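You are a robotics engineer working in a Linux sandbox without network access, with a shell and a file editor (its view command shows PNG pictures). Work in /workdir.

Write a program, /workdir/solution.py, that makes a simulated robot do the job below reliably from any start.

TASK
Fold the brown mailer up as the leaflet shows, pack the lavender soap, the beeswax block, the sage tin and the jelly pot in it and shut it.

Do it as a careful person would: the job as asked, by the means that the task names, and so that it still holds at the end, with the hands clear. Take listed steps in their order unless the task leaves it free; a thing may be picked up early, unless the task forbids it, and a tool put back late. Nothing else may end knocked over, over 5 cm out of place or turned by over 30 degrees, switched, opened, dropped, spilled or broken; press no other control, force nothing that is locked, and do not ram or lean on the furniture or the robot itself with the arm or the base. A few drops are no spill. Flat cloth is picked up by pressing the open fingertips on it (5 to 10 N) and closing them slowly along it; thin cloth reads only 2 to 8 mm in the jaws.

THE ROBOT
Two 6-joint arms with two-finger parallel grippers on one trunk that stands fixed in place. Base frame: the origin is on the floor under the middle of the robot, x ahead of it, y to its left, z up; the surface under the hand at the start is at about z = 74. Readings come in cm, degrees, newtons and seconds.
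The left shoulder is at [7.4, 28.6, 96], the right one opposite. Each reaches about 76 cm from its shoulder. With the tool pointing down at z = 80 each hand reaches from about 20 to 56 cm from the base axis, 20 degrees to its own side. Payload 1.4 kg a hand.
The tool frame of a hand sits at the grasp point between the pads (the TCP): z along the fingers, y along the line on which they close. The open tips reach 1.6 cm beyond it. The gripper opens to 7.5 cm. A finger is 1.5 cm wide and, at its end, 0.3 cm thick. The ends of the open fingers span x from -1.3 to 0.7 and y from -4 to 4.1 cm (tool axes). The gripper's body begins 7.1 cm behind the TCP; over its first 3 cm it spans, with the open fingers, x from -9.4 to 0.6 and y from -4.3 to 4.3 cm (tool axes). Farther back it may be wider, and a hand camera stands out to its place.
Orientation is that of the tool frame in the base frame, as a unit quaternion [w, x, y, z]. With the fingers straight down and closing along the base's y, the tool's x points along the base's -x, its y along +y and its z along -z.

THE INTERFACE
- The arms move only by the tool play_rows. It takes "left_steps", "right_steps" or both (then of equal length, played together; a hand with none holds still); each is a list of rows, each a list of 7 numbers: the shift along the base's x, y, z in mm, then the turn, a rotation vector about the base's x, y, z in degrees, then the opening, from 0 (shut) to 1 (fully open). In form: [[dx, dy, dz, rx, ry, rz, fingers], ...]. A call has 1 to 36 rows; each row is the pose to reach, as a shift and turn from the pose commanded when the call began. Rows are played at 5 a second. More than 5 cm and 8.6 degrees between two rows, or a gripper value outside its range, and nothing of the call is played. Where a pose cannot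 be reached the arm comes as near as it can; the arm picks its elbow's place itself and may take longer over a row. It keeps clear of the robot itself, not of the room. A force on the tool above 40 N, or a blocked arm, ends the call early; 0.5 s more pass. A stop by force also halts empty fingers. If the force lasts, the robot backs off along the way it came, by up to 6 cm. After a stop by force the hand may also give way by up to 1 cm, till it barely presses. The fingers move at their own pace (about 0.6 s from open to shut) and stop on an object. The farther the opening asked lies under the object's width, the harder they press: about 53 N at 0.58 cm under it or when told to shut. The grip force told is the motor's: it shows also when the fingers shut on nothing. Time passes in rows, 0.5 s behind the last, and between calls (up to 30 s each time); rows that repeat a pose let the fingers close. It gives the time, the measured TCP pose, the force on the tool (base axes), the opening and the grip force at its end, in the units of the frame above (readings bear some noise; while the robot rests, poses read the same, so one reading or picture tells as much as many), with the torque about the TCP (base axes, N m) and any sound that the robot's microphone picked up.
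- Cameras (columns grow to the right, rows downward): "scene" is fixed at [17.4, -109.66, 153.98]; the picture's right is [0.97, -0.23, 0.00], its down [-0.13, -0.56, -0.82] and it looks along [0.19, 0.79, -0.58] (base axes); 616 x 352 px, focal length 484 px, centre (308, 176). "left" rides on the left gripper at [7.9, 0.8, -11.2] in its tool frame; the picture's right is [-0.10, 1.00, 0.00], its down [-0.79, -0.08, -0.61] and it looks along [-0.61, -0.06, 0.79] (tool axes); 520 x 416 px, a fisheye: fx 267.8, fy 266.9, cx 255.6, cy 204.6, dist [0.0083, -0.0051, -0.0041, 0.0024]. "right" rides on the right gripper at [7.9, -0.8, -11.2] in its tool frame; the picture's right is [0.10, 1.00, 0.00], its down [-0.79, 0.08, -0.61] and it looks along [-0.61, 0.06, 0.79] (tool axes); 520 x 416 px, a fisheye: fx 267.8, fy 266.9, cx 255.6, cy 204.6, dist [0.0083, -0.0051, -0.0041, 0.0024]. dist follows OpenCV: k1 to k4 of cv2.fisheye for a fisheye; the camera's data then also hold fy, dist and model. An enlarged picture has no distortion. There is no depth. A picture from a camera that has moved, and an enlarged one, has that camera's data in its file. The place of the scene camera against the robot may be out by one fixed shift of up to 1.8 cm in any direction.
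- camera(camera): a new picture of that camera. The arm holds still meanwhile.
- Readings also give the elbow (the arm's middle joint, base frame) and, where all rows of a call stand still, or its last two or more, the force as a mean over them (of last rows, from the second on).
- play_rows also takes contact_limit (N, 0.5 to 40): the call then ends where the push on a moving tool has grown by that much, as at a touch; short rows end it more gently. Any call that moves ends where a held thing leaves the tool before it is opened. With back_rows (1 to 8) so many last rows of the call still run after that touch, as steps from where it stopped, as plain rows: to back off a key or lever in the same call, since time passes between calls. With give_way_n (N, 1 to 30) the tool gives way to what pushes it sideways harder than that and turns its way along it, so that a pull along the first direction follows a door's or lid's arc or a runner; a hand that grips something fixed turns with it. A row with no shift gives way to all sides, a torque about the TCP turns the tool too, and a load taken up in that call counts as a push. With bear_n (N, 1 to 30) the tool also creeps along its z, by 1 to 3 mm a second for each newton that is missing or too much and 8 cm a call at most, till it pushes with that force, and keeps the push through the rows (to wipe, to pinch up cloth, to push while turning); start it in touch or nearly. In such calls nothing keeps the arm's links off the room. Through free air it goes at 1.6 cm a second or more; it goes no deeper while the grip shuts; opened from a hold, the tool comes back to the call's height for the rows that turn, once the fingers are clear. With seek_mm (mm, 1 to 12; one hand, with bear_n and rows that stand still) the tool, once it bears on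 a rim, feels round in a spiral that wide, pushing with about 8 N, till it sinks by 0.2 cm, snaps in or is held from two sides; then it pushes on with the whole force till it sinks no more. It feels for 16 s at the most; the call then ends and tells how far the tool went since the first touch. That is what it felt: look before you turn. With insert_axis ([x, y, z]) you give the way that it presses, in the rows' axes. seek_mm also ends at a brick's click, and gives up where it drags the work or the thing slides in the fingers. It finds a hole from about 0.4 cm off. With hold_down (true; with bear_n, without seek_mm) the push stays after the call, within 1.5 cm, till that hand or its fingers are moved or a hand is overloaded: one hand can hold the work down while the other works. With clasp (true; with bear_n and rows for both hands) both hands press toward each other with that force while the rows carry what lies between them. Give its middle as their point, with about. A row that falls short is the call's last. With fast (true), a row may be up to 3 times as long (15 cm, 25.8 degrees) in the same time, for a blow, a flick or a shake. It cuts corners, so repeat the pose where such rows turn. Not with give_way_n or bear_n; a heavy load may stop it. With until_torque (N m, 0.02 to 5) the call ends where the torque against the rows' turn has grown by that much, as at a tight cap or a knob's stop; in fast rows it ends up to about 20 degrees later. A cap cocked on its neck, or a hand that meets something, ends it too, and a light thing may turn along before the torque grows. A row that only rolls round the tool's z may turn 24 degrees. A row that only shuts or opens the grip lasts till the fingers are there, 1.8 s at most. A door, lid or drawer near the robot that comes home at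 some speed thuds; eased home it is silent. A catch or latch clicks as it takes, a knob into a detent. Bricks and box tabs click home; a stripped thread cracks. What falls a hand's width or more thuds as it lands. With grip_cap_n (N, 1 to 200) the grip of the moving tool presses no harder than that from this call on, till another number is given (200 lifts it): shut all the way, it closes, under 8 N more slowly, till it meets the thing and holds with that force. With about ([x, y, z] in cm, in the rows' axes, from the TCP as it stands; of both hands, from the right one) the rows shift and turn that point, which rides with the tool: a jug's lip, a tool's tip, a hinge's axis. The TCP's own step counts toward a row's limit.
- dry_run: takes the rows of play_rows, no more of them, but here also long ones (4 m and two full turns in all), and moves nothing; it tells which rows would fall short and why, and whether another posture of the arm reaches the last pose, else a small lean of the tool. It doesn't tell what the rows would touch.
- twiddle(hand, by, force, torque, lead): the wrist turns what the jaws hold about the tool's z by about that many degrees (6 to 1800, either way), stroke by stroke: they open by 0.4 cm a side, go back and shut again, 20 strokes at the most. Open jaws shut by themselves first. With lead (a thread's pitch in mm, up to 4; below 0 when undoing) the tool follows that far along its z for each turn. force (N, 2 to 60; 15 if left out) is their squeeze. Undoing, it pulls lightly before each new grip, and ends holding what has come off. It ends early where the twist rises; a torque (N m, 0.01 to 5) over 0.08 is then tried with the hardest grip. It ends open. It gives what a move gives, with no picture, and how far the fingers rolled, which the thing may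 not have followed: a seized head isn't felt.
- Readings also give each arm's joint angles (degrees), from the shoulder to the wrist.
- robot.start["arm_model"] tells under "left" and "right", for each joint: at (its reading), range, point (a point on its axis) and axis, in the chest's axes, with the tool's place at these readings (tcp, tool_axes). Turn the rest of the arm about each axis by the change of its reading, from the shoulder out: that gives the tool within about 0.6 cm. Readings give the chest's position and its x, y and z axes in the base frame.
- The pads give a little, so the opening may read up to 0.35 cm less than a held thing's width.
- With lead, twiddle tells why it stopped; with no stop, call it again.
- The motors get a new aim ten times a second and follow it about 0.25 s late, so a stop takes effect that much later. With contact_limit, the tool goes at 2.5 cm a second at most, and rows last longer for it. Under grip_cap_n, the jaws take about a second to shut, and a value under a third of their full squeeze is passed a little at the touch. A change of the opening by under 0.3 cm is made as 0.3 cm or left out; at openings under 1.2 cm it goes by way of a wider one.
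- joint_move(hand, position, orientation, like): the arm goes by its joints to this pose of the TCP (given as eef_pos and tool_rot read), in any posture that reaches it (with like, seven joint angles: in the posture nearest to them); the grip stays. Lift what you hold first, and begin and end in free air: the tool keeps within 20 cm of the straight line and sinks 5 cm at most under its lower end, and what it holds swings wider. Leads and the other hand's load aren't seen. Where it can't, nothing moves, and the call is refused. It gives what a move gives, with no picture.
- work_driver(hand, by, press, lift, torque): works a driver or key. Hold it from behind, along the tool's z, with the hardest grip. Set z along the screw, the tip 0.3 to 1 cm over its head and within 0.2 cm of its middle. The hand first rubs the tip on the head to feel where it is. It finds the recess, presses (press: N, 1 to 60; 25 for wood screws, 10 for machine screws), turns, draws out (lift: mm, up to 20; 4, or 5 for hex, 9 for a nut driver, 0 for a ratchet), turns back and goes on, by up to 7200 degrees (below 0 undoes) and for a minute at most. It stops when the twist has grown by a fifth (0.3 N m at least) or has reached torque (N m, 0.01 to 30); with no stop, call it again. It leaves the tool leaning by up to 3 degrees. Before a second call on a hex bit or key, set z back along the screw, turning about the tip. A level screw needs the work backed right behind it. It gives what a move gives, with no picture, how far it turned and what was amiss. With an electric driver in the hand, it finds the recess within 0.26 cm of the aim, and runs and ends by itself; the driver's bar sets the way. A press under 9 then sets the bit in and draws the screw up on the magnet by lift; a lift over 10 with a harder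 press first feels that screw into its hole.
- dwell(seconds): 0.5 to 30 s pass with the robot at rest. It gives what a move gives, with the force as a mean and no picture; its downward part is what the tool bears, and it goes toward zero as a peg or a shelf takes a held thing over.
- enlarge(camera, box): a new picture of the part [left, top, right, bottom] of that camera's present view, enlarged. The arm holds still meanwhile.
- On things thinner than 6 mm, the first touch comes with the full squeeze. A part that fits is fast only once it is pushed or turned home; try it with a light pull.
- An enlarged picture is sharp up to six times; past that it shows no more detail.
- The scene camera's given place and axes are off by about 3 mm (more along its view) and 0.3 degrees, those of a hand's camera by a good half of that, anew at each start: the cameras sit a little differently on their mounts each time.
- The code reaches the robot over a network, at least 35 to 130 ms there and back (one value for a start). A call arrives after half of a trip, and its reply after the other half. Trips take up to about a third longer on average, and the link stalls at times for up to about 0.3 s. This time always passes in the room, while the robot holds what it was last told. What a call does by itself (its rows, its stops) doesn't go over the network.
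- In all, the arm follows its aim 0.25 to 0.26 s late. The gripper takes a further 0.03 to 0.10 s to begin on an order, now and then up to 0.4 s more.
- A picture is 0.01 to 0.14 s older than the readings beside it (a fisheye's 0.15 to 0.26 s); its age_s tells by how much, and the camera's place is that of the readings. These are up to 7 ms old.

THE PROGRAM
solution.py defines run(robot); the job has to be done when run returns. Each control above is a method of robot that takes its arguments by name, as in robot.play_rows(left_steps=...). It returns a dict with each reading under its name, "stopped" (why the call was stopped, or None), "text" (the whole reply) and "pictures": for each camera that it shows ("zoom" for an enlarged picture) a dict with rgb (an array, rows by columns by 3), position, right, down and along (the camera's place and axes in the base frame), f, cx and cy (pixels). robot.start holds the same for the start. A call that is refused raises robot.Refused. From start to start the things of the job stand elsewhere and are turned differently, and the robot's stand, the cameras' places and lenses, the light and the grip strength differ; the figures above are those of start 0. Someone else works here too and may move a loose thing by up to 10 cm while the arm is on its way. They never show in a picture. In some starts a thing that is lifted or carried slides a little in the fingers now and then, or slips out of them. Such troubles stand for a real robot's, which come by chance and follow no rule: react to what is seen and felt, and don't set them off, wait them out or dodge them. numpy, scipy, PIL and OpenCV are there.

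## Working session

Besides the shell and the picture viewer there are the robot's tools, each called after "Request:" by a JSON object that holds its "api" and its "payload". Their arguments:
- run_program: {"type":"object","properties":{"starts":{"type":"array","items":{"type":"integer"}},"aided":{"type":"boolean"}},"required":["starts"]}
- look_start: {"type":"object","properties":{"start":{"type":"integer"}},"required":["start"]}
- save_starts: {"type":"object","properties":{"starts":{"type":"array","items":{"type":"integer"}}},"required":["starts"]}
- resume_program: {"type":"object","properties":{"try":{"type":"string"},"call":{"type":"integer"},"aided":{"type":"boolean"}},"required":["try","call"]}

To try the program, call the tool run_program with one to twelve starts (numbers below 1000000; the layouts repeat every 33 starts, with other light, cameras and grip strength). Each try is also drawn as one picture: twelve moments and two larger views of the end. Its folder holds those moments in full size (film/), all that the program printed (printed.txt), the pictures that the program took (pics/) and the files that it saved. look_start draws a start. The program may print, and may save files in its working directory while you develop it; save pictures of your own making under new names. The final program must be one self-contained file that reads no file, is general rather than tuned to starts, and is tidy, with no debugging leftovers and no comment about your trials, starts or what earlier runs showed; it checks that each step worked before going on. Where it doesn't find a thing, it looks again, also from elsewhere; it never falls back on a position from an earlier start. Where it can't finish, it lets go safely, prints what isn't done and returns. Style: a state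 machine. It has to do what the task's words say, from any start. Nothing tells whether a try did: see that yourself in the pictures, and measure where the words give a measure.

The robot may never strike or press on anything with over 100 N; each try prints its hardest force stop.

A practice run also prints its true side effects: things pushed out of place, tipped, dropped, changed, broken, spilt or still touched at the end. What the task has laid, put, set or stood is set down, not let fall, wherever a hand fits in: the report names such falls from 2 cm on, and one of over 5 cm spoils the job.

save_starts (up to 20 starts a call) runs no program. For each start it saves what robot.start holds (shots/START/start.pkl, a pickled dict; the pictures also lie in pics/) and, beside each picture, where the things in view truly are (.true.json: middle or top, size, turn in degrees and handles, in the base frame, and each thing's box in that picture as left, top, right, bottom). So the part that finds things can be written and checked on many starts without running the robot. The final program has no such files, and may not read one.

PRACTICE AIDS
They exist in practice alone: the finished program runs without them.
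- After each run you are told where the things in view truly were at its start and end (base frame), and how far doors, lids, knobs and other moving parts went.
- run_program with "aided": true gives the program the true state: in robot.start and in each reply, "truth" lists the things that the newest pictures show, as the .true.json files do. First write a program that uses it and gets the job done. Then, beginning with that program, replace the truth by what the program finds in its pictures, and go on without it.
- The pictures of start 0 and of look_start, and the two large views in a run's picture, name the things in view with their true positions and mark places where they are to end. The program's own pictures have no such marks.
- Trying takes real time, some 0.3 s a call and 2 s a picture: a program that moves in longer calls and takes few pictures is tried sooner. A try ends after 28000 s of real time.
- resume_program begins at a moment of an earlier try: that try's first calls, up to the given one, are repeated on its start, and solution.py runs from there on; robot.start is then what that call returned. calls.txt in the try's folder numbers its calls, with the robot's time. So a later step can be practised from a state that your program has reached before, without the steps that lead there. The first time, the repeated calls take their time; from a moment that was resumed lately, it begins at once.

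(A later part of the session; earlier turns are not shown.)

```bash
cd /workdir/dev; cat src/e_body.py src/d_world.py
```

```text
# ---------------------------------------------------------------- moving the arms

MOST_PUSH = 29.0


class Trouble(Exception):
    """A step did not go as it should."""


class NoRoom(Trouble):
    """The hands cannot get to where a step needs them."""


class Way:
    """A pose for a tool to pass, with its opening (None: as before) and the force (N) that its tip is to exert."""

    def __init__(self, T, grip=None, push=(0, 0, 0)):
        self.T, self.grip = T, grip
        self.push = np.array(push, float) / max(np.linalg.norm(push) / MOST_PUSH, 1)

    def carried(self, frame):
        return Way(frame @ self.T, self.grip, frame[:3, :3] @ self.push)


def ways(path):
    return [w if isinstance(w, Way) else Way(w) for w in (path if isinstance(path, list) else [path])]


class Arm:
    def __init__(self, side, chain, reply):
        self.side, self.chain = side, chain
        self.read(reply)
        self.rest()
        self.grip = min(self.width, OPEN)

    def read(self, reply):
        self.read_pose = read_pose(reply, self.side)
        self.q, _ = self.chain.solve(self.read_pose, np.array(reply[self.side + '_joint angles'], float)[self.chain.used])
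        self.width = reply[self.side + '_width']
        self.force = np.array(reply[self.side + '_force'], float)

    def rest(self):
        self.command, self.aim, self.lead, self.push = self.read_pose, self.q.copy(), np.zeros(6), np.zeros(3)
        self.adrift = True

    def braced(self, Q, push):
        """The joint angles to ask for, so that the soft joints stand at Q while the tip pushes."""
        R, p, points, axes = self.chain.forward_many(np.atleast_2d(Q))
        torque = np.cross(axes, (p + TIP * R[:, :, 2])[:, None] - points) @ push / 100
        return Q + np.degrees(torque / JOINT_STIFFNESS)

    def leading_to(self, row):
        """Rows from where the arm rests to this one."""
        return [tuple(a + s * (b - a) for a, b in zip((self.aim, self.lead, self.push, self.grip), row)) for s in np.linspace(0.1, 1, 10)]

    def commanded(self, aim, lead, push):
        q = self.braced(aim, push)[0] + lead
        return self.chain.forward(np.clip(q, self.chain.range[:, 0] + 2.5, self.chain.range[:, 1] - 2.5))[0]

    def commands(self, rows):
        """The poses to ask for in these rows; the slow joints of the wrist are asked a little earlier."""
        aims, poses = np.array([self.aim] + [row[0] for row in rows]), [self.command]
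        for (aim, lead, push, _), pace in zip(rows, [*(aims[2:] - aims[:-2]) / 2, 0]):
            T = self.commanded(aim, lead + JOINT_LAG * pace, push)
            poses.append(blend(poses[-1], T, 1 / max(1, *np.divide(gap(poses[-1], T), (4.9, 8.4)))))
        return poses[1:]


class Body:
    """The two arms, moved by where their tools truly are."""

    def __init__(self, robot):
        self.robot = robot
        chains = make_chains(robot.start)
        self.arms = {side: Arm(side, chains[side], robot.start) for side in SIDES}
        self.belief = Belief(chains)
        self.reply, self.carrier, self.clicks = robot.start, None, 0

    def tool(self, side):
        return self.belief.tool(side, self.arms[side].q)

    def aimed(self, side):
        return self.belief.tool(side, self.arms[side].aim)

    def posture(self, side, T, near=None):
        q = self.belief.joints_for(side, T, near)
        if np.greater(gap(self.belief.tool(side, q), T), (0.6, 12)).any():
            raise Trouble(f'the {side} hand cannot reach {np.round(T[:3, 3], 1)}')
        return q

    def take(self, reply):
        for side, arm in self.arms.items():
            before = arm.q
            arm.read(reply)
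            self.belief.joints_moved(side, arm.q - before)
        self.reply = reply
        self.clicks += reply['text'].count('click')

    def anchor(self, side):
        """Makes the pose at which an arm stands its commanded pose, which a broken-off move leaves unknown."""
        arm = self.arms[side]
        try:
            reply = self.robot.joint_move(hand=side, position=self.reply[side + '_eef_pos'],
                                          orientation=self.reply[side + '_tool_rot'], like=self.reply[side + '_joint angles'])
        except self.robot.Refused:
            return
        arm.rest()
        arm.adrift = False
        self.take(reply)

    def play(self, plans, **options):
        """Plays rows of (joint aim, lead against friction, push, opening) for one or both arms; tells whether all were played."""
        while all(plans.values()):
            steps, asked = {}, {}
            for side, plan in plans.items():
                arm = self.arms[side]
                asked[side] = [(T, *row) for T, row in zip(arm.commands(plan[:36]), plan)]
                steps[side + '_steps'] = [[*(10 * (T[:3, 3] - arm.command[:3, 3])).tolist(),
                                           *np.degrees(rotvec(T[:3, :3] @ arm.command[:3, :3].T)).tolist(),
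                                           float(np.clip(grip / OPEN, 0, 1))] for T, _, _, _, grip in asked[side]]
            reply = self.robot.play_rows(**steps, **options)
            self.take(reply)
            short = dict(re.findall(r'(left|right) hand out of reach.*?row (\d+)', reply['text']))
            last = min(map(int, short.values()), default=0) - 1
            for side in plans:
                arm = self.arms[side]
                arm.command, arm.aim, arm.lead, arm.push, arm.grip = asked[side][last]
            for side, arm in self.arms.items():
                if reply['stopped'] or side in short:
                    before = arm.aim, arm.lead, arm.push, arm.grip
                    arm.rest()
                    if side not in plans and before[2].any():
                        self.anchor(side)
                        self.play({side: arm.leading_to(before)})
            for side, arm in self.arms.items():
                if not arm.push.any() and (arm.adrift or gap(arm.read_pose, arm.command)[0] > 4):
                    self.anchor(side)
            card_left = None if self.carrier else re.search(r'row (\d+).*left the tool', reply['stopped'] or '')
            if card_left:
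                row = min(int(card_left[1]), len(plan) - 1)
                plans = {side: self.arms[side].leading_to(plan[row]) + plan[row + 1:] for side, plan in plans.items()}
            elif reply['stopped'] or short:
                return False
            else:
                plans = {side: plan[36:] for side, plan in plans.items()}
        return True

    def move(self, paths, speed=2.5, hold=0, ramp=3.0, leading=0.85, **options):
        """Takes the tools along their ways (base frame), the two in step; speed is in cm a row."""
        paths = {side: [Way(self.aimed(side), self.arms[side].grip, self.arms[side].push)] + ways(path) for side, path in paths.items()}
        legs = max(len(path) for path in paths.values()) - 1
        counts = np.ones(legs, int)
        for path in paths.values():
            path += [path[-1]] * (legs + 1 - len(path))
            for i, (a, b) in enumerate(zip(path, path[1:])):
                distance, angle = gap(a.T, b.T)
                strain = np.linalg.norm(b.push - a.push)
                counts[i] = max(counts[i], 1 + int(max(distance / speed, angle / min(6.0, 4 * speed)) + strain / ramp))
        plans = {side: [] for side in paths}
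        for side, path in paths.items():
            arm = self.arms[side]
            q, lead, grip = arm.aim, arm.lead, arm.grip
            for a, b, count in zip(path, path[1:], counts):
                before, grip = grip, grip if b.grip is None else b.grip
                for s in np.arange(1, count + 1) / count:
                    aim = self.posture(side, blend(a.T, b.T, s), q)
                    lead = np.clip(lead + 3 * (aim - q), -leading * JOINT_FRICTION, leading * JOINT_FRICTION)
                    q = aim
                    plans[side].append((q, lead, a.push + s * (b.push - a.push), before + s * (grip - before)))
            plans[side] += [plans[side][-1]] * hold
        return self.play(plans, **options)

    def follow(self, side, path, grip):
        """Takes one arm through these postures."""
        arm = self.arms[side]
        plan, lead = [], arm.lead
        for a, b in zip(path, path[1:]):
            poses = [arm.chain.forward(a + s * (b - a))[0] for s in np.linspace(0, 1, 9)]
            distance, angle = 8 * np.max([gap(A, B) for A, B in zip(poses, poses[1:])], axis=0)
            count = 1 + int(max(distance / 2.6, angle / 6.0))
            for s in np.arange(1, count + 1) / count:
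                lead = np.clip(lead + 3 * (b - a) / count, -0.85 * JOINT_FRICTION, 0.85 * JOINT_FRICTION)
                plan.append((a + s * (b - a), lead, np.zeros(3)))
            if len(path) > 2:
                plan.append(plan[-1])
        grips = np.linspace(arm.grip, grip, len(plan) + 1)[1:]
        return self.play({side: [(*row, g) for row, g in zip(plan, grips)]})

    def settle(self, sides, within=0.12, tries=3):
        """Works off what joint friction has left between aim and reading; in free air only."""
        for _ in range(tries):
            plans = {}
            for side in sides:
                arm = self.arms[side]
                distance, angle = gap(self.tool(side), self.aimed(side))
                if distance > within or angle > 10 * within:
                    miss = arm.aim - arm.q
                    pull = arm.lead + miss
                    back = (miss * pull < 0.25 * JOINT_FRICTION * np.abs(miss)) & (np.abs(miss) > 0.15)
                    lead = np.where(back, np.sign(miss) * 0.7 * JOINT_FRICTION, arm.lead + 0.9 * miss)
                    plans[side] = [(arm.aim, np.clip(lead, -2.5 * JOINT_FRICTION, 2.5 * JOINT_FRICTION), arm.push, arm.grip)]
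            if not plans:
                return
            self.play(plans)

    def felt(self, side, height):
        """The lowest corner of the fingertips rests on something of this height."""
        arm = self.arms[side]
        corners = apply(self.tool(side), [(x, y * (arm.width / 2 + t), TIP) for x in (-0.6, 0.6) for y in (-1, 1) for t in (0, 0.3)])
        lowest = corners[corners[:, 2].argmin()]
        miss = height - lowest[2]
        if abs(miss) < 1.0:
            self.belief = self.belief.measured(self.belief.arm_jacobian(side, arm.q, lowest)[2], miss, 0.05)
        return miss

    def shoot(self, side):
        view = View(self.robot.camera(camera=side)['pictures'][side])
        prepare(view)
        arm = self.arms[side]
        return dict(side=side, view=view, q=arm.q.copy(), mount=inverse(arm.read_pose) @ view.read_pose)

    def digest(self, shot, least=FOUND):
        belief, share = observe(self.belief, shot)
        if (share or 0) >= least:
            self.belief = belief
        return share


# ---------------------------------------------------------------- what the robot believes

SIDES = ('left', 'right')
SIGN = {'left': 1, 'right': -1}
OTHER = {'left': 'right', 'right': 'left'}
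OFFSET_SPREAD = np.array([0.6, 1.5, 2.5, 3.5, 2.0, 2.5])
PLAY_SPREAD = np.array([0.15, 0.3, 0.4, 0.55, 0.4, 0.75])
JOINT_FRICTION = np.array([0.3, 1.2, 0.8, 0.75, 0.8, 0.8])
JOINT_LAG = np.array([0, 0, 0, 0.45, 0.45, 0.45])
JOINT_STIFFNESS = np.array([80.0, 80, 80, 10, 10, 10])
FOUND, SURE = 0.4, 0.58
AT_REST = {name: (-60 if 'ear' in name else -25, 120) for name in NAMES}
BOX, FOLDS = slice(36, 42), slice(42, 42 + len(NAMES))


def read_pose(reply, side):
    w, x, y, z = reply[side + '_tool_rot']
    return pose(Rot.from_quat([x, y, z, w]).as_matrix(), reply[side + '_eef_pos'])


class Belief:
    """Kalman estimate of each arm's errors (joint offsets, foot, tool, play in the
    gears), of the mailer's pose and of its fold angles."""

    def __init__(self, chains):
        self.chains = chains
        self.box = flat_pose(38, 0, 0)
        self.x = np.zeros(FOLDS.stop)
        arm = np.r_[OFFSET_SPREAD, [1.2] * 3, [0.3] * 3, PLAY_SPREAD]
        self.P = np.diag(np.r_[arm, arm, 20, 20, 0.02, 0.001, 0.001, 1.0, [0.2] * len(NAMES)] ** 2)
        for side in SIDES:
            q, _ = chains[side].solve(pose(turn(Z, -30 * SIGN[side]) @ np.diag([-1.0, 1, -1]), (35, 12 * SIGN[side], 85)))
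            J = self.arm_jacobian(side, q, self.tool(side, q)[:3, 3])[:3]
            self.P = np.linalg.inv(np.linalg.inv(self.P) + J.T @ J / 0.6 ** 2)

    def copy(self):
        other = object.__new__(Belief)
        other.chains, other.box, other.x, other.P = self.chains, self.box.copy(), self.x.copy(), self.P.copy()
        return other

    def errors(self, side):
        x = self.x[18 * SIDES.index(side):]
        return x[:6] + x[12:18], x[6:9], x[9:12]

    def tool(self, side, q):
        """Where the tool truly is at these joint readings."""
        joints, foot, tip = self.errors(side)
        return pose(p=foot) @ self.chains[side].forward(q + joints)[0] @ pose(p=tip)

    def joints_for(self, side, T, near):
        """The joint readings at which the tool is at a pose, or as nearly as it can be."""
        joints, foot, tip = self.errors(side)
        chain, goal = self.chains[side], pose(p=-foot) @ T @ pose(p=-tip)
        q, room = chain.solve(goal, None if near is None else near + joints)
        if room <= -90 or chain.room(q - joints) < 2.5:
            q = chain.nearest(goal, q if near is None else near + joints, chain.range + joints[:, None] + (2.5, -2.5))
        return q - joints

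    def postures(self, side, poses):
        """Joint readings for many poses at once, and how far (degrees) they stay from their ends."""
        joints, foot, tip = self.errors(side)
        chain = self.chains[side]
        Q, near = chain.postures(pose(p=-foot) @ poses @ pose(p=-tip))
        return Q - joints, np.where(near, chain.room(Q - joints), -90.0)

    def arm_jacobian(self, side, q, point):
        """Shift and turn (base axes) of a point on the hand for each entry of the state."""
        joints, foot, _ = self.errors(side)
        T, points, axes = self.chains[side].forward(q + joints)
        J, k = np.zeros((6, len(self.x))), 18 * SIDES.index(side)
        J[:, k:k + 6] = J[:, k + 12:k + 18] = np.vstack([np.cross(axes, point - foot - points).T, axes.T]) * np.pi / 180
        J[:3, k + 6:k + 9] = np.eye(3)
        J[:3, k + 9:k + 12] = T[:3, :3]
        return J

    def camera(self, side, q, mount):
        """A hand camera's pose in the mailer's frame, and how it changes with the state."""
        C = self.tool(side, q) @ mount
        J = self.arm_jacobian(side, q, C[:3, 3])
        axes = self.box[:3, :3]
        J[:3, 36:39] = -axes
        J[:3, 39:42] = -np.cross(axes.T, C[:3, 3] - self.box[:3, 3]).T
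        J[3:, 39:42] = -axes
        return inverse(self.box) @ C, np.vstack([C[:3, :3].T @ J[:3], C[:3, :3].T @ J[3:]])

    def shifted(self, dx):
        other = self.copy()
        other.x = self.x + dx
        other.x[BOX] = 0
        other.box = self.box @ twist(dx[BOX])
        return other

    def measured(self, row, miss, spread):
        gain = self.P @ row / (row @ self.P @ row + spread ** 2)
        other = self.shifted(gain * miss)
        other.P = self.P - np.outer(gain, row @ self.P)
        return other

    @property
    def angles(self):
        return dict(zip(NAMES, self.x[FOLDS]))

    @property
    def doubts(self):
        return dict(zip(NAMES, np.sqrt(np.diag(self.P)[FOLDS])))

    def reset(self, i, spread):
        self.P[i, :] = self.P[:, i] = 0
        self.P[i, i] = spread ** 2

    def expect(self, name, angle, spread):
        i = FOLDS.start + NAMES.index(name)
        self.x[i] = angle
        self.reset(i, spread)

    def loosen(self, names, spread):
        for name in names:
            self.expect(name, self.angles[name], max(spread, self.doubts[name]))

    def forget_place(self, shift, degrees):
        for i, spread in ((36, shift), (37, shift), (41, np.radians(degrees))):
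            self.reset(i, spread)

    def nudged(self, shift, degrees):
        """The mailer may have slid by about this much."""
        for i, spread in ((36, shift), (37, shift), (41, np.radians(degrees))):
            self.P[i, i] += spread ** 2

    def joints_moved(self, side, travel):
        """The play in a joint is taken up anew as it moves."""
        k = 18 * SIDES.index(side) + 12
        keep = np.ones(len(self.x))
        keep[k:k + 6] = np.exp(-np.abs(travel) / 6.0)
        self.x *= keep
        self.P = self.P * np.outer(keep, keep)
        self.P[range(k, k + 6), range(k, k + 6)] += (1 - keep[k:k + 6] ** 2) * PLAY_SPREAD ** 2


def refine(prior, dx, shot, panels, reaches):
    """Draws the belief onto the edges of these panels; gives the change, its information and each panel's share of matched edges."""
    view, dx = shot['view'], dx.copy()
    information = total = np.linalg.inv(prior.P)
    matched, seen = np.zeros(len(NAMES)), np.zeros(len(NAMES))
    for reach in reaches:
        now = prior.shifted(dx)
        camera, by_state = now.camera(shot['side'], shot['q'], shot['mount'])
        edges = visible_edges(view, camera, now.angles)
        edges = subset(edges, panels[edges['panel']] & (edges['outline'] | (reach <= 4)))
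        if len(edges['panel']) < 10:
            continue
        s = edge_strength(view, edges, reach)
        k = np.clip(s.argmax(axis=1), 1, 2 * reach - 1)
        n = np.arange(len(k))
        a, b, c = s[n, k - 1], s[n, k], s[n, k + 1]
        miss = k - reach + np.clip(0.5 * (a - c) / np.minimum(a - 2 * b + c, -1e-6), -1, 1)
        trust = trust_in(b) * (a > 0) * (c > 0)
        by_camera, by_angle = edge_slopes(view, camera, now.angles, edges)
        J = by_camera @ by_state
        J[:, FOLDS] = by_angle
        step = np.zeros(len(dx))
        for scale in (reach, reach / 2, reach / 4):
            w = trust / (1 + ((miss - J @ step) / max(scale, 0.8)) ** 2) ** 2 / np.where(edges['outline'], 4, 16)
            total = information + J.T @ (w[:, None] * J)
            step = np.linalg.solve(total, J.T @ (w * miss) - information @ dx)
        dx += step
        matched = np.bincount(edges['panel'], trust * (np.abs(miss - J @ step) < 1.8), len(NAMES))
        seen = np.bincount(edges['panel'], s[:, reach] > 0, len(NAMES))
    return dx, total, matched, seen


def support(view, camera, angles):
    """For each fold, how many of the edges that tell its angle the picture bears out, and how many it should."""
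    edges = visible_edges(view, camera, angles)
    s = edge_strength(view, edges, 2)
    telling = np.minimum(np.abs(edge_slopes(view, camera, angles, edges)[1]) / 0.4, 1) ** 2 * (s.min(axis=1, initial=1) > 0)[:, None]
    return trust_in(s.max(axis=1, initial=0)) @ telling, telling.sum(axis=0)


def misjudged(belief, shot):
    """The raised folds for which a picture clearly shows another angle than is believed."""
    camera, angles, better = belief.camera(shot['side'], shot['q'], shot['mount'])[0], belief.angles, {}
    for k in np.flatnonzero(ANCESTORS @ np.abs(belief.x[FOLDS]) > 5):
        def borne_out(angle):
            found, due = support(shot['view'], camera, {**angles, **better, NAMES[k]: angle})
            return found[k] - 0.55 * due[k]
        now = borne_out(angles[NAMES[k]])
        if now < -1:
            best = max(np.unique(np.clip(angles[NAMES[k]] + np.arange(-44, 45, 2), *AT_REST[NAMES[k]])), key=borne_out)
            if borne_out(best) > max(5, now + 10):
                better[NAMES[k]] = best
    return better


def observe(prior, shot):
    """The belief after one picture, and the share of the mailer's edges that it found (None where too few are in view)."""
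    result, share = fitted(prior, shot)
    better = misjudged(result, shot)
    if better and share is not None:
        prior = prior.copy()
        for name, angle in better.items():
            prior.expect(name, angle, 4)
        result, share = max((result, share), fitted(prior, shot), key=lambda fit: fit[1] or 0)
    return result, share


def fitted(prior, shot):
    view = shot['view']
    doubtful = np.sqrt(np.diag(prior.P)[FOLDS]) > 2.6
    sure = ~(ANCESTORS & doubtful).any(axis=1)
    dx = np.zeros(len(prior.x))
    camera, J = prior.camera(shot['side'], shot['q'], shot['mount'])
    edges = visible_edges(view, camera, prior.angles)
    edges = subset(edges, edges['outline'] & sure[edges['panel']])
    if len(edges['panel']) >= 15:
        S = J @ prior.P @ J.T
        by_camera, _ = edge_slopes(view, camera, prior.angles, edges)
        if np.median(dots(by_camera @ S, by_camera)) > 4.0 ** 2:
            dx = prior.P @ J.T @ np.linalg.solve(S + np.diag([1e-4] * 3 + [1e-6] * 3), best_camera_shift(view, edges, S))
        dx = refine(prior, dx, shot, sure, (8, 5, 3))[0]
    now = prior.shifted(dx)
    camera, angles = now.camera(shot['side'], shot['q'], shot['mount'])[0], now.angles
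    for k in np.flatnonzero(doubtful):
        name, mean, doubt = NAMES[k], prior.angles[NAMES[k]], prior.doubts[NAMES[k]]
        offsets = np.arange(0, 2.7 * doubt if doubt < 30 else 150, 1.5 if ANCESTORS[:, k].sum() > 3 else 3.0)
        offsets = np.unique(np.clip(mean + np.r_[offsets, -offsets], *AT_REST[name])) - mean
        angles[name] = mean + max(offsets, key=lambda d: agreement(view, camera, {**angles, name: mean + d}) - 0.7 * min(d ** 2 / doubt ** 2, 7))
        dx[FOLDS.start + k] = angles[name] - mean
    panels = np.ones(len(NAMES), bool)
    for reaches in ((4, 3), (3, 3)):
        dx, total, matched, seen = refine(prior, dx, shot, panels, reaches)
        if reaches[0] == 4:
            share = matched.sum() / seen.sum() if seen.sum() >= 25 else None
            for k in np.flatnonzero(doubtful):
                if matched @ ANCESTORS[:, k] < 4 + 0.3 * seen @ ANCESTORS[:, k]:
                    panels &= ~ANCESTORS[:, k]
                    dx[FOLDS.start + k] = 0
    result = prior.shifted(dx)
    result.P = np.linalg.inv(total)
    return result, share
```

```bash
cd /workdir/dev; cat src/f_plan.py; cat x_r.py; cat off.py | head -80
```

```text
# ---------------------------------------------------------------- keeping clear of things

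PLATE_FRONT, PLATE_TOP = 15.0, 90.5
BLADE = ((1.2, -0.5, 0.4), (0.0, -1.5, 0.55), (-1.5, -2.8, 1.0), (-3.0, -4.0, 1.5), (-4.4, -5.4, 2.1), (-5.6, -8.2, 2.3))


def hand_balls(width):
    """Balls (x, y, z, radius; tool frame) that fill the hand, the fingers first."""
    fingers = [(x, s * min(width / 2 + t / 2, 4.3 - t / 2), z, max(t / 2, 0.3))
               for z, far, t in BLADE for s in (1, -1)
               for x in np.linspace(0.65 - max(t / 2, 0.3), far, 2 + int(-far / 1.8))]
    body = [(x, y, -7.55, 1.25) for x in (-8.3, -5.7, -3.1, -0.5) for y in (-3.2, -1.1, 1.1, 3.2)]
    wrist = [(-4.45, 0, z, 3.2) for z in (-11.0, -14.5, -18.0)]
    camera = [(7.9, 0, -11.2, 2.2), (4.5, 0, -11.3, 1.0), (2.5, 0, -11.3, 1.0), (0, 0, -11.3, 1.5)]
    return np.array(fingers + body + wrist + camera), len(fingers)


def arm_balls(belief, side, Q, width, load=None):
    """Centres (postures, balls, 3) and radii of the balls that fill hand and forearm."""
    joints, foot, tip = belief.errors(side)
    R, p, points, axes = belief.chains[side].forward_many(np.atleast_2d(Q) + joints)
    balls, _ = hand_balls(width)
    if load is not None:
        balls = np.vstack([balls, load])
    s = np.linspace(0, 1, 6)[None, :, None]
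    centres = np.concatenate([np.einsum('nij,mj->nmi', R, balls[:, :3] + tip) + p[:, None],
                              points[:, 2:3] * (1 - s) + points[:, 3:4] * s,
                              points[:, 4:5] + np.array([0.0, 3.8])[:, None] * axes[:, 4:5]], axis=1) + foot
    return centres, np.r_[balls[:, 3], 6.5, 6.5, 6.0, 5.2, 4.4, 4.4, 3.8, 4.3]


def room_needed(width, count):
    """Room (cm) that each of an arm's balls should keep from the things; none for the fingertips."""
    balls, _ = hand_balls(width)
    away = np.hypot(balls[:, 0], TIP - balls[:, 2])
    return np.r_[np.where(away < 2.0, 0.0, np.minimum(0.13 * away, 1.3)), np.full(count - len(balls), 1.5)]


def penalty(ratio):
    """Small where there is more room than needed (ratio 1), steep where there is none."""
    return np.exp(np.minimum(3 * (0.5 - ratio), 8))


def make_panel_points(step=0.7):
    grid = np.stack(np.meshgrid(np.arange(-13, 31, step), np.arange(-24, 24, step)), -1).reshape(-1, 2)
    points = {}
    for i, name in enumerate(NAMES):
        inner = grid[inside_outline(PANELS[name][3], grid)]
        points[name] = np.vstack([np.c_[inner, np.full(len(inner), CARD / 2)], EDGE_PLACE[EDGE_PANEL == i]])
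    return points


PANEL_POINTS = make_panel_points()


def mailer_points(box, angles, names=NAMES):
    poses = panel_poses(angles)
    return np.vstack([apply(box @ poses[name], PANEL_POINTS[name]) for name in names])


def tree_of(points):
    return cKDTree(points, leafsize=32, balanced_tree=False, compact_nodes=False)


def room_to(tree, centres, radii, enough=4.0):
    """Per posture and ball, the room to a tree's nearest point, up to what is enough."""
    room, bounds = np.zeros(centres.shape[:2]), np.ceil(radii + enough)
    for bound in np.unique(bounds):
        room[:, bounds == bound] = tree.query(centres[:, bounds == bound], distance_upper_bound=bound)[0]
    return np.minimum(room - radii, enough)


def room_to_plate(centres, radii):
    beyond = np.maximum(centres[..., [0, 2]] - (PLATE_FRONT, PLATE_TOP), 0)
    return (np.linalg.norm(beyond, axis=-1) - radii).min(axis=-1)


def room_between(centres, radii, others):
    """Per posture, the room between its balls and other balls (x, y, z, radius)."""
    room, k = np.full(len(centres), 8.0), radii > 0.5
    for radius in np.unique(others[:, 3]):
        room = np.minimum(room, room_to(tree_of(others[others[:, 3] == radius, :3]), centres[:, k], radii[k] + radius, 8.0).min(axis=1))
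    return room


class Route:
    """Finds a way in joint space that keeps one arm off the table, the robot and a cloud of points."""

    def __init__(self, belief, side, width, cloud, other, load=None):
        self.belief, self.side, self.width, self.load = belief, side, width, load
        self.tree, self.other = tree_of(cloud), other
        self.range = belief.chains[side].range + (6, -6)
        self.random = np.random.default_rng(0)

    def room(self, Q):
        """Per posture: room (cm) to the things, the table, the robot's plate and the other arm."""
        centres, radii = arm_balls(self.belief, self.side, Q, self.width, self.load)
        things = room_to(self.tree, centres, radii, 3.0).min(axis=1)
        table = (centres[..., 2] - radii).min(axis=1) - TABLE
        return np.c_[things, table, room_to_plate(centres, radii), room_between(centres, radii, self.other)]

    def free(self, a, b):
        count = 2 + int(np.abs(b - a) @ (0.9, 0.9, 0.8, 0.5, 0.4, 0.25) / 1.2)
        Q = a + np.linspace(0, 1, count)[:, None] * (b - a)
        need = np.tile((2.2, 2.0, 1.0, 3.5), (count, 1))
        for end, room in self.ends:
            away = np.abs(Q - end) @ (0.7, 0.7, 0.6, 0.4, 0.3, 0.15)
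            need = np.minimum(need, room - 0.25 + 0.12 * np.maximum(away[:, None] - 3, 0))
        return (self.room(Q[::4]) >= need[::4]).all() and (self.room(Q) >= need).all()

    def find(self, start, goal):
        self.ends = list(zip((start, goal), self.room(np.array([start, goal]))))
        if self.free(start, goal):
            return [start, goal]
        trees = [[[start]], [[goal]]]
        for attempt in range(700):
            mine, theirs = trees[attempt % 2], trees[1 - attempt % 2]
            spread = np.array([14, 14, 16, 18, 18, 20]) * min(0.4 + attempt / 60, 2.0)
            aim = start + self.random.random() * (goal - start) + spread * self.random.normal(size=6)
            aim = np.clip(aim, *self.range.T)
            branch = min(mine, key=lambda path: np.abs(path[-1] - aim).sum())
            reach = np.abs(aim - branch[-1]).max()
            aim = branch[-1] + (aim - branch[-1]) * min(1.0, self.random.uniform(4, 40) / reach)
            if not self.free(branch[-1], aim):
                continue
            mine.append(branch + [aim])
            for path in sorted(theirs, key=lambda path: np.abs(path[-1] - aim).sum())[:2]:
                if self.free(aim, path[-1]):
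                    whole = mine[-1] + path[::-1]
                    return self.shortened(whole if attempt % 2 == 0 else whole[::-1])
        return None

    def shortened(self, path):
        for _ in range(2):
            path = [a + s * (b - a) for a, b in zip(path, path[1:]) for s in (0, 0.5)] + [path[-1]]
            short, i = [path[0]], 0
            while i < len(path) - 1:
                i = next((j for j in range(len(path) - 1, i + 1, -1) if self.free(path[i], path[j])), i + 1)
                short.append(path[i])
            path = short
        return path


# ---------------------------------------------------------------- choosing how a hand stands

AWKWARD = 3.0
NOTHING = np.zeros((0, 4))
EYE, SIGHT = np.array([7.9, 0, -11.2]), unit([-0.3, 0, 1])


def hand(tip, along, back):
    """Tool pose with the fingers' ends at tip, pointing along, the camera's side towards back."""
    z = unit(along)
    x = unit(np.asarray(back, float) - z * np.dot(back, z))
    return pose(np.array([x, np.cross(z, x), z]).T, np.asarray(tip, float) - TIP * z)


def pad(tip, along, back, push, width):
    """The same for the open finger whose inner face leads in the direction of push."""
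    T = hand(tip, along, back)
    return T @ pose(p=np.sign(T[:3, 1] @ push) * width / 2 * Y)


def drawn_back(T, distance):
    return T @ pose(p=-distance * Z)


def leaning(towards, degrees):
    """Finger direction: down, leaning by degrees towards a heading."""
    return heading(towards) * np.sin(np.radians(degrees)) - Z * np.cos(np.radians(degrees))


def slanting(ahead, left):
    """Finger direction: down, leaning by these degrees towards x and towards y."""
    return unit([np.tan(np.radians(ahead)), np.tan(np.radians(left)), -1])


def make_attitudes():
    """Turns of a hand: fingers down or leaning by up to 70 degrees, rolled in steps of 20."""
    return np.array([turn(heading(towards + 90), -lean) @ turn(Z, back) @ np.diag([1.0, -1, -1])
                     for lean in range(0, 71, 10)
                     for towards in np.linspace(0, 360, max(1, round(36 * np.sin(np.radians(lean)))), endpoint=False)
                     for back in range(0, 360, 20)])


ATTITUDES = make_attitudes()


def touching(point, towards, attitudes=ATTITUDES):
    """Poses, one for each attitude, in which the shut fingertips touch this point as they push towards a direction."""
    poses = np.tile(np.eye(4), (len(attitudes), 1, 1))
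    slopes = towards @ attitudes[:, :, :2]
    corner = np.einsum('nij,nj->ni', attitudes[:, :, :2], np.clip(8 * slopes, -1, 1) * (0.6, 0.3))
    poses[:, :3, :3] = attitudes
    poses[:, :3, 3] = point - corner - TIP * attitudes[:, :, 2]
    return poses


def viewing(point, distance, attitudes=ATTITUDES):
    """Poses, one for each attitude, in which the hand's camera has a free view of a point."""
    poses = np.tile(np.eye(4), (len(attitudes), 1, 1))
    poses[:, :3, :3] = attitudes
    poses[:, :3, 3] = point - attitudes @ (EYE + distance * SIGHT)
    return poses


class Station:
    """Poses (mailer frame) among which a hand is to choose at one point of its way. folds: the fold angles that
    will have changed by then; spare: the panels that the hand is to touch there; place: where the mailer will have got to."""

    def __init__(self, poses, grip=0.0, push=(0, 0, 0), folds=None, spare=(), dislike=0.0, place=None):
        self.poses, self.grip, self.push, self.place = np.array(poses), grip, np.array(push, float), place
        self.folds, self.spare, self.dislike = folds or {}, spare, dislike + np.zeros(len(poses))

    def way(self, i):
        return Way(self.poses[i], self.grip, self.push)


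class Course:
    """The pose that a hand has chosen at each of its stations, and the greatest awkwardness among them."""

    def __init__(self, side, stations, picks, cost):
        self.side, self.stations, self.picks, self.cost = side, stations, picks, cost
        self.ways = [station.way(i) for station, i in zip(stations, picks)]


class Planner(Body):
    """Chooses poses and routes that keep clear of the mailer, the other things and the robot."""

    def __init__(self, robot):
        super().__init__(robot)
        self.cloud = np.array([[200.0, 0, 0]])

    def balls(self, side, Q=None, width=None):
        arm = self.arms[side]
        Q = np.vstack([arm.q, arm.braced(arm.aim, arm.push)]) if Q is None else Q
        centres, radii = arm_balls(self.belief, side, Q, arm.width if width is None else width)
        balls = np.c_[centres.reshape(-1, 3), np.tile(radii, len(centres))]
        return balls[balls[:, 3] > 0.5]

    def swept(self, course):
        """Balls that fill the room which an arm takes up along its course."""
        box, balls = self.belief.box, []
        for way in course.ways:
            q = self.belief.postures(course.side, box @ way.T[None])[0]
            balls.append(self.balls(course.side, np.vstack([q, self.arms[course.side].braced(q, box[:3, :3] @ way.push)]), way.grip))
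        balls = np.vstack(balls)
        return balls[np.unique(np.round(balls * (1, 1, 1, 10)), axis=0, return_index=True)[1]]

    def mailer(self, folds=None, spare=(), place=None):
        return mailer_points(self.belief.box if place is None else place, {**self.belief.angles, **(folds or {})},
                             [name for name in NAMES if name not in spare])

    def wake(self, course):
        """Points that fill the room through which the card swings along a course."""
        marks = [{**self.belief.angles, **station.folds} for station in course.stations]
        points = np.vstack([self.mailer({name: a[name] + s * (b[name] - a[name]) for name in a})
                            for a, b in zip(marks, marks[1:]) if a != b for s in np.linspace(0, 1, 7)] + [self.mailer()])
        return points[np.unique(np.round(points) @ (1, 1e3, 1e6), return_index=True)[1]]

    def awkwardness(self, side, station, others=NOTHING, cloud=NOTHING[:, :3], wanted=True):
        """For each pose of a station, a cost that grows as it nears the joints' ends, the things, the robot or other balls."""
        arm, box = self.arms[side], self.belief.box if station.place is None else station.place
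        Q, room = self.belief.postures(side, box @ station.poses)
        braced = arm.braced(Q, box[:3, :3] @ station.push)
        room = np.minimum(room, arm.chain.room(braced) + 2)
        total = np.full(len(Q), np.inf)
        i = np.flatnonzero((room > 3) & np.isfinite(station.dislike) & wanted)
        if not len(i):
            return total
        centres, radii = arm_balls(self.belief, side, Q[i], station.grip)
        need = room_needed(station.grip, len(radii))
        k = need > 0
        card = tree_of(np.vstack([self.mailer(station.folds, station.spare, box), cloud]))
        free = np.minimum(room_to(card, centres[:, k], radii[k] + CARD / 2, 2 * need[k]), centres[:, k, 2] - TABLE - radii[k])
        cost = penalty(room[i] / 14) + penalty((free / need[k]).min(axis=1)) + station.dislike[i]
        keep = cost < max(cost.min(), AWKWARD) + 2
        i, cost, centres = i[keep], cost[keep], centres[keep]
        free = room_to(tree_of(self.cloud), centres, radii)
        cost += penalty((free / np.maximum(need, 0.4)).min(axis=1))
        centres, radii = np.concatenate([centres, arm_balls(self.belief, side, braced[i], station.grip)[0]], axis=1), np.r_[radii, radii]
        cost += penalty((room_to_plate(centres, radii) - 1) / 2)
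        for part in np.array_split(np.argsort(cost), 1 + len(i) * len(others) // 200000):
            if cost[part[0]] < total.min():
                total[i[part]] = cost[part] + penalty((room_between(centres[part], radii, others) - 1.5) / 3)
        return total

    def plan_rigid(self, side, stations, **surroundings):
        """The course that takes the same pose of each station, with the least awkwardness."""
        costs = []
        for station in stations:
            costs.append(self.awkwardness(side, station, wanted=np.isfinite(costs[-1]) if costs else True, **surroundings))
        best = int(np.argmin(np.mean(costs, axis=0) + np.max(costs, axis=0)))
        return Course(side, stations, [best] * len(stations), max(cost[best] for cost in costs))

    def plan_supple(self, side, stations, **surroundings):
        """The course with the least awkwardness and turning in all."""
        costs = [self.awkwardness(side, station, **surroundings) for station in stations]
        usable = [np.argsort(cost)[:max(1, min(500, np.isfinite(cost).sum()))] for cost in costs]
        quats = [Rot.from_matrix(station.poses[i, :3, :3]).as_quat() for station, i in zip(stations, usable)]
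        total, came = costs[0][usable[0]], []
        for k in range(1, len(stations)):
            turned = 2 * np.degrees(np.arccos(np.minimum(np.abs(quats[k - 1] @ quats[k].T), 1)))
            paths = total[:, None] + (turned / 32) ** 2 + np.maximum(turned - 35, 0)
            came.append(paths.argmin(axis=0))
            total = paths.min(axis=0) + costs[k][usable[k]]
        chain = [int(total.argmin())]
        for step in reversed(came):
            chain.insert(0, step[chain[0]])
        picks = [i[k] for i, k in zip(usable, chain)]
        return Course(side, stations, picks, max(total.min() / len(stations), *(cost[i] for cost, i in zip(costs, picks))))

    def route(self, side, way, load=None):
        """Postures that take one tool through free air to a pose (base frame); None if no way is found."""
        arm = self.arms[side]
        width = max(arm.grip if way.grip is None else way.grip, arm.width)
        route = Route(self.belief, side, width, np.vstack([self.cloud, self.mailer()]), self.balls(OTHER[side]), load)
        return route.find(arm.aim, self.posture(side, way.T))
import traceback
SHORT = lambda k: k.replace('frontear', 'fe').replace('backear', 'be').replace('outer', 'o').replace('inner', 'i').replace('wing', 'w').replace('top', 't')
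TRUE, TOLD = {}, {}
_add = Log.add
def add(s, name, kw, r):
    _add(s, name, kw, r)
    for t in r.get('truth', []): TRUE[t['name']] = t
Log.add = add
def summary(b):
    m, a = truth_of({'truth': list(TRUE.values())}); out = []; B = b.belief
    if m:
        p = (*m['centre'][:2], wrap(m['yaw'] + 90), m['tilt'])
        if np.abs(np.subtract(p, TOLD.get('box', (0,) * 4)) * (1, 1, .3, .3)).max() > .8: TOLD['box'] = p; out.append('BOX %.1f %.1f %d' % p[:3] + (' t%d' % p[3]) * (p[3] > 1))
        e = np.r_[B.box[:2, 3] - p[:2], wrap(yaw_of(B.box) - p[2])]
        if np.abs(e * (1, 1, .4)).max() > 1.5: out.append('boxerr%s' % e)
    for k, v in B.angles.items():
        t = a.get(k, v)
        if abs(t - TOLD.get(k, 0)) > 4 or abs(t - v) > 5: TOLD[k] = t; out.append('%s %d' % (SHORT(k), round(t)) + ('(b%d)' % round(v)) * int(abs(t - v) > 3))
    for g in b.things:
        t = TRUE.get(g.name); k = g.name.split()[1]
        if t and g.pose is not None:
            e = np.r_[g.pose[:2, 3] - t['centre'][:2], 0 if g.round else wrap(yaw_of(g.pose) - t['yaw'], 180) / 10]; p = (*t['centre'], t['tilt'] / 10, *e)
            if np.abs(np.subtract(p, TOLD.setdefault(k, (*p[:4], 0, 0, 0)))).max() > 2:
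                TOLD[k] = p; c = apply(inverse(flat_pose(*m['centre'][:2], m['yaw'] + 90)), t['centre']) if m else np.zeros(3) + 99
                out.append('%s %s' % (k.upper(), 'in%s' % c if abs(c[:2]).max() < 10 else np.array(t['centre'])) + (' t%d' % t['tilt']) * (t['tilt'] > 2) + (' err%s' % e) * int(np.abs(e).max() > 1.5))
    return re.sub(r' +', ' ', ' '.join(out)).replace('[ ', '[').replace(' ]', ']')
DID = []; FAILS = []; DONE = []
def noted(name):
    f = getattr(Job, name)
    def w(self, *a, **k):
        c = self.clicks; DID.append(name + ''.join(':' + (x[0] if x in SIDES else SHORT(x)) for x in a[:1] if isinstance(x, str))); r = f(self, *a, **k)
        if self.clicks > c: DID[-1] += '=%d' % (self.clicks - c)
        return r
    setattr(Job, name, w)
for _n in 'flick pry bend haul scoop_front roll press_home turn_wing turn_tuck shut_lid'.split(): noted(_n)
class Stop(Exception): pass
STOP = globals().get('STOP')
def staged(name):
    f = getattr(Job, name)
    def w(self):
        if name != 'recover':
            self.state = name; save_state(self, str(self.robot.n))
            if name == STOP: raise Stop()
        n = self.robot.n; DID.clear()
        try: r = f(self)
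        except Exception as e:
            brief('#%d %s' % (n, name), *DID, '!! #%d' % self.robot.n, type(e).__name__[:3], str(e)[:110], '@', '<'.join([x.name for x in traceback.extract_tb(e.__traceback__) if x.name != 'w'][:0:-1]), '|', summary(self))
            FAILS.append(self.state)
            if FAILS.count(self.state) >= (5 if self.state in ('clear', 'pack') else 3) and isinstance(e, Trouble): raise Stop()
            raise
        if self.robot.n > n: brief('#%d %s' % (n, name), *DID, '|', summary(self)); DONE.append(tuple(DID))
        if DID and DONE[-3 - ('flick' in DID[0]):].count(tuple(DID)) >= 3 + ('flick' in DID[0]) + (name == 'back_wall' and 'bend' in DID[0]): raise Stop()
        if DID and (DONE.count(tuple(DID)) == 6 or sum(d[0] == DID[0] for d in DONE if d and d[0][:4] == 'roll') == 3): raise Stop()
        return r
    setattr(Job, name, w)
for _n in list(TRIES) + ['recover']: staged(_n)
def run(robot):
    t = time.time()
    if 'STATE' in globals():
        b = resume(robot, Job); first = b.state; b.survey = lambda: first
        for x in b.robot.last.get('truth', []): TRUE[x['name']] = x
        summary(b)
    else: b = Job(Log(robot))
    try: b.work()
    except Stop: pass
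    brief('END #%d cpu %.0f real %.0f' % (b.robot.n, time.process_time(), time.time() - t))
from lib import *
import base64,zlib,time
for f in ('x_base.py','x_t.py'): exec(open(f).read())
np.set_printoptions(precision=1,suppress=True,linewidth=200)
VERBOSE=[False]
def say(*a):
    if VERBOSE[0]: print(*a)
def offline(k,tag,cls=None):
    d,n,last=pickle.load(open(rundir(k)+'/state_%s.pkl'%tag,'rb')); b=object.__new__(cls or Hands); b.__dict__.update({k: load_obj(v) for k, v in d.items()})
    if not hasattr(b,'cloud'): b.cloud=np.array([[200.,0,0]]); b.holder=None; b.most=dict.fromkeys(NAMES,0.); b.keep=.66
    return b
def explain(b,c,**kw):
    for st,i in zip(c.stations,c.picks):
        Q,room=b.belief.postures(c.side,b.belief.box@st.poses[i:i+1]); C,r=arm_balls(b.belief,c.side,Q,st.grip); need=room_needed(st.grip,len(r))
        f=np.minimum(cKDTree(b.mailer(st.folds,st.spare)).query(C[0])[0]-.14,C[0,:,2]-TABLE)-r; k=np.argmin(np.where(need>0,f/np.maximum(need,.01),99))
        br=b.arms[c.side].braced(Q,b.belief.box[:3,:3]@st.push); C2=np.concatenate([C,arm_balls(b.belief,c.side,br,st.grip)[0]],1); r2=np.r_[r,r]
        print('   ',*['%s %d'%(a,x) for a,x in st.folds.items() if abs(x-b.belief.angles[a])>3],describe(st.poses[i]),'q',Q[0].round().astype(int),'room %d'%room[0],'free %.1f/%.1f at'%(f[k],need[k]),apply(inverse(b.belief.box),C[0,k]),'plate %.1f'%room_to_plate(C2,r2)[0],'arm %.1f'%room_between(C2,r2,kw['others'])[0] if 'others' in kw else '','dis %.1f cost %.1f'%(st.dislike[i],b.awkwardness(c.side,st,wanted=np.arange(len(st.poses))==i,**kw)[i]))
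def table(b,c,labels,**kw):
    C=np.array([b.awkwardness(c.side,st,**kw) for st in c.stations]).T
    R=np.array([b.belief.postures(c.side,b.belief.box@st.poses)[1] for st in c.stations]).T
    for l,row,r in zip(labels,C,R):
        if np.isfinite(row).sum()>=len(row)//2-1: print(l,' '.join('%5.1f'%x if np.isfinite(x) else ('  j%2d'%min(-q,99) if q<=3 else '  hit') for x,q in zip(row,r)))
class Fake:
    def __init__(s,i): s.start=load_start(i); s.n=0; s.last=s.start
def fresh(i,cls=None):
    b=(cls or Hands)(Fake(i)); T=start_truth(i); b.belief.box=true_box(T); b.things=make_things()
    for g in b.things:
        t=T.get(g.name)
        if t: g.pose=flat_pose(*t['centre'][:2],t['yaw'])
    return b
def load(run,tag):
    d,n,last=pickle.load(open(glob.glob('/workdir/runs/%s/state_%s.pkl'%(run,tag))[0],'rb')); b=object.__new__(Job); b.__dict__.update({k: load_obj(v) for k, v in d.items()}); return b
def free(b):
    for g in b.things: g.pose=None
    b.far_end=b.mailer()[:,0].max(); b.mind()
```

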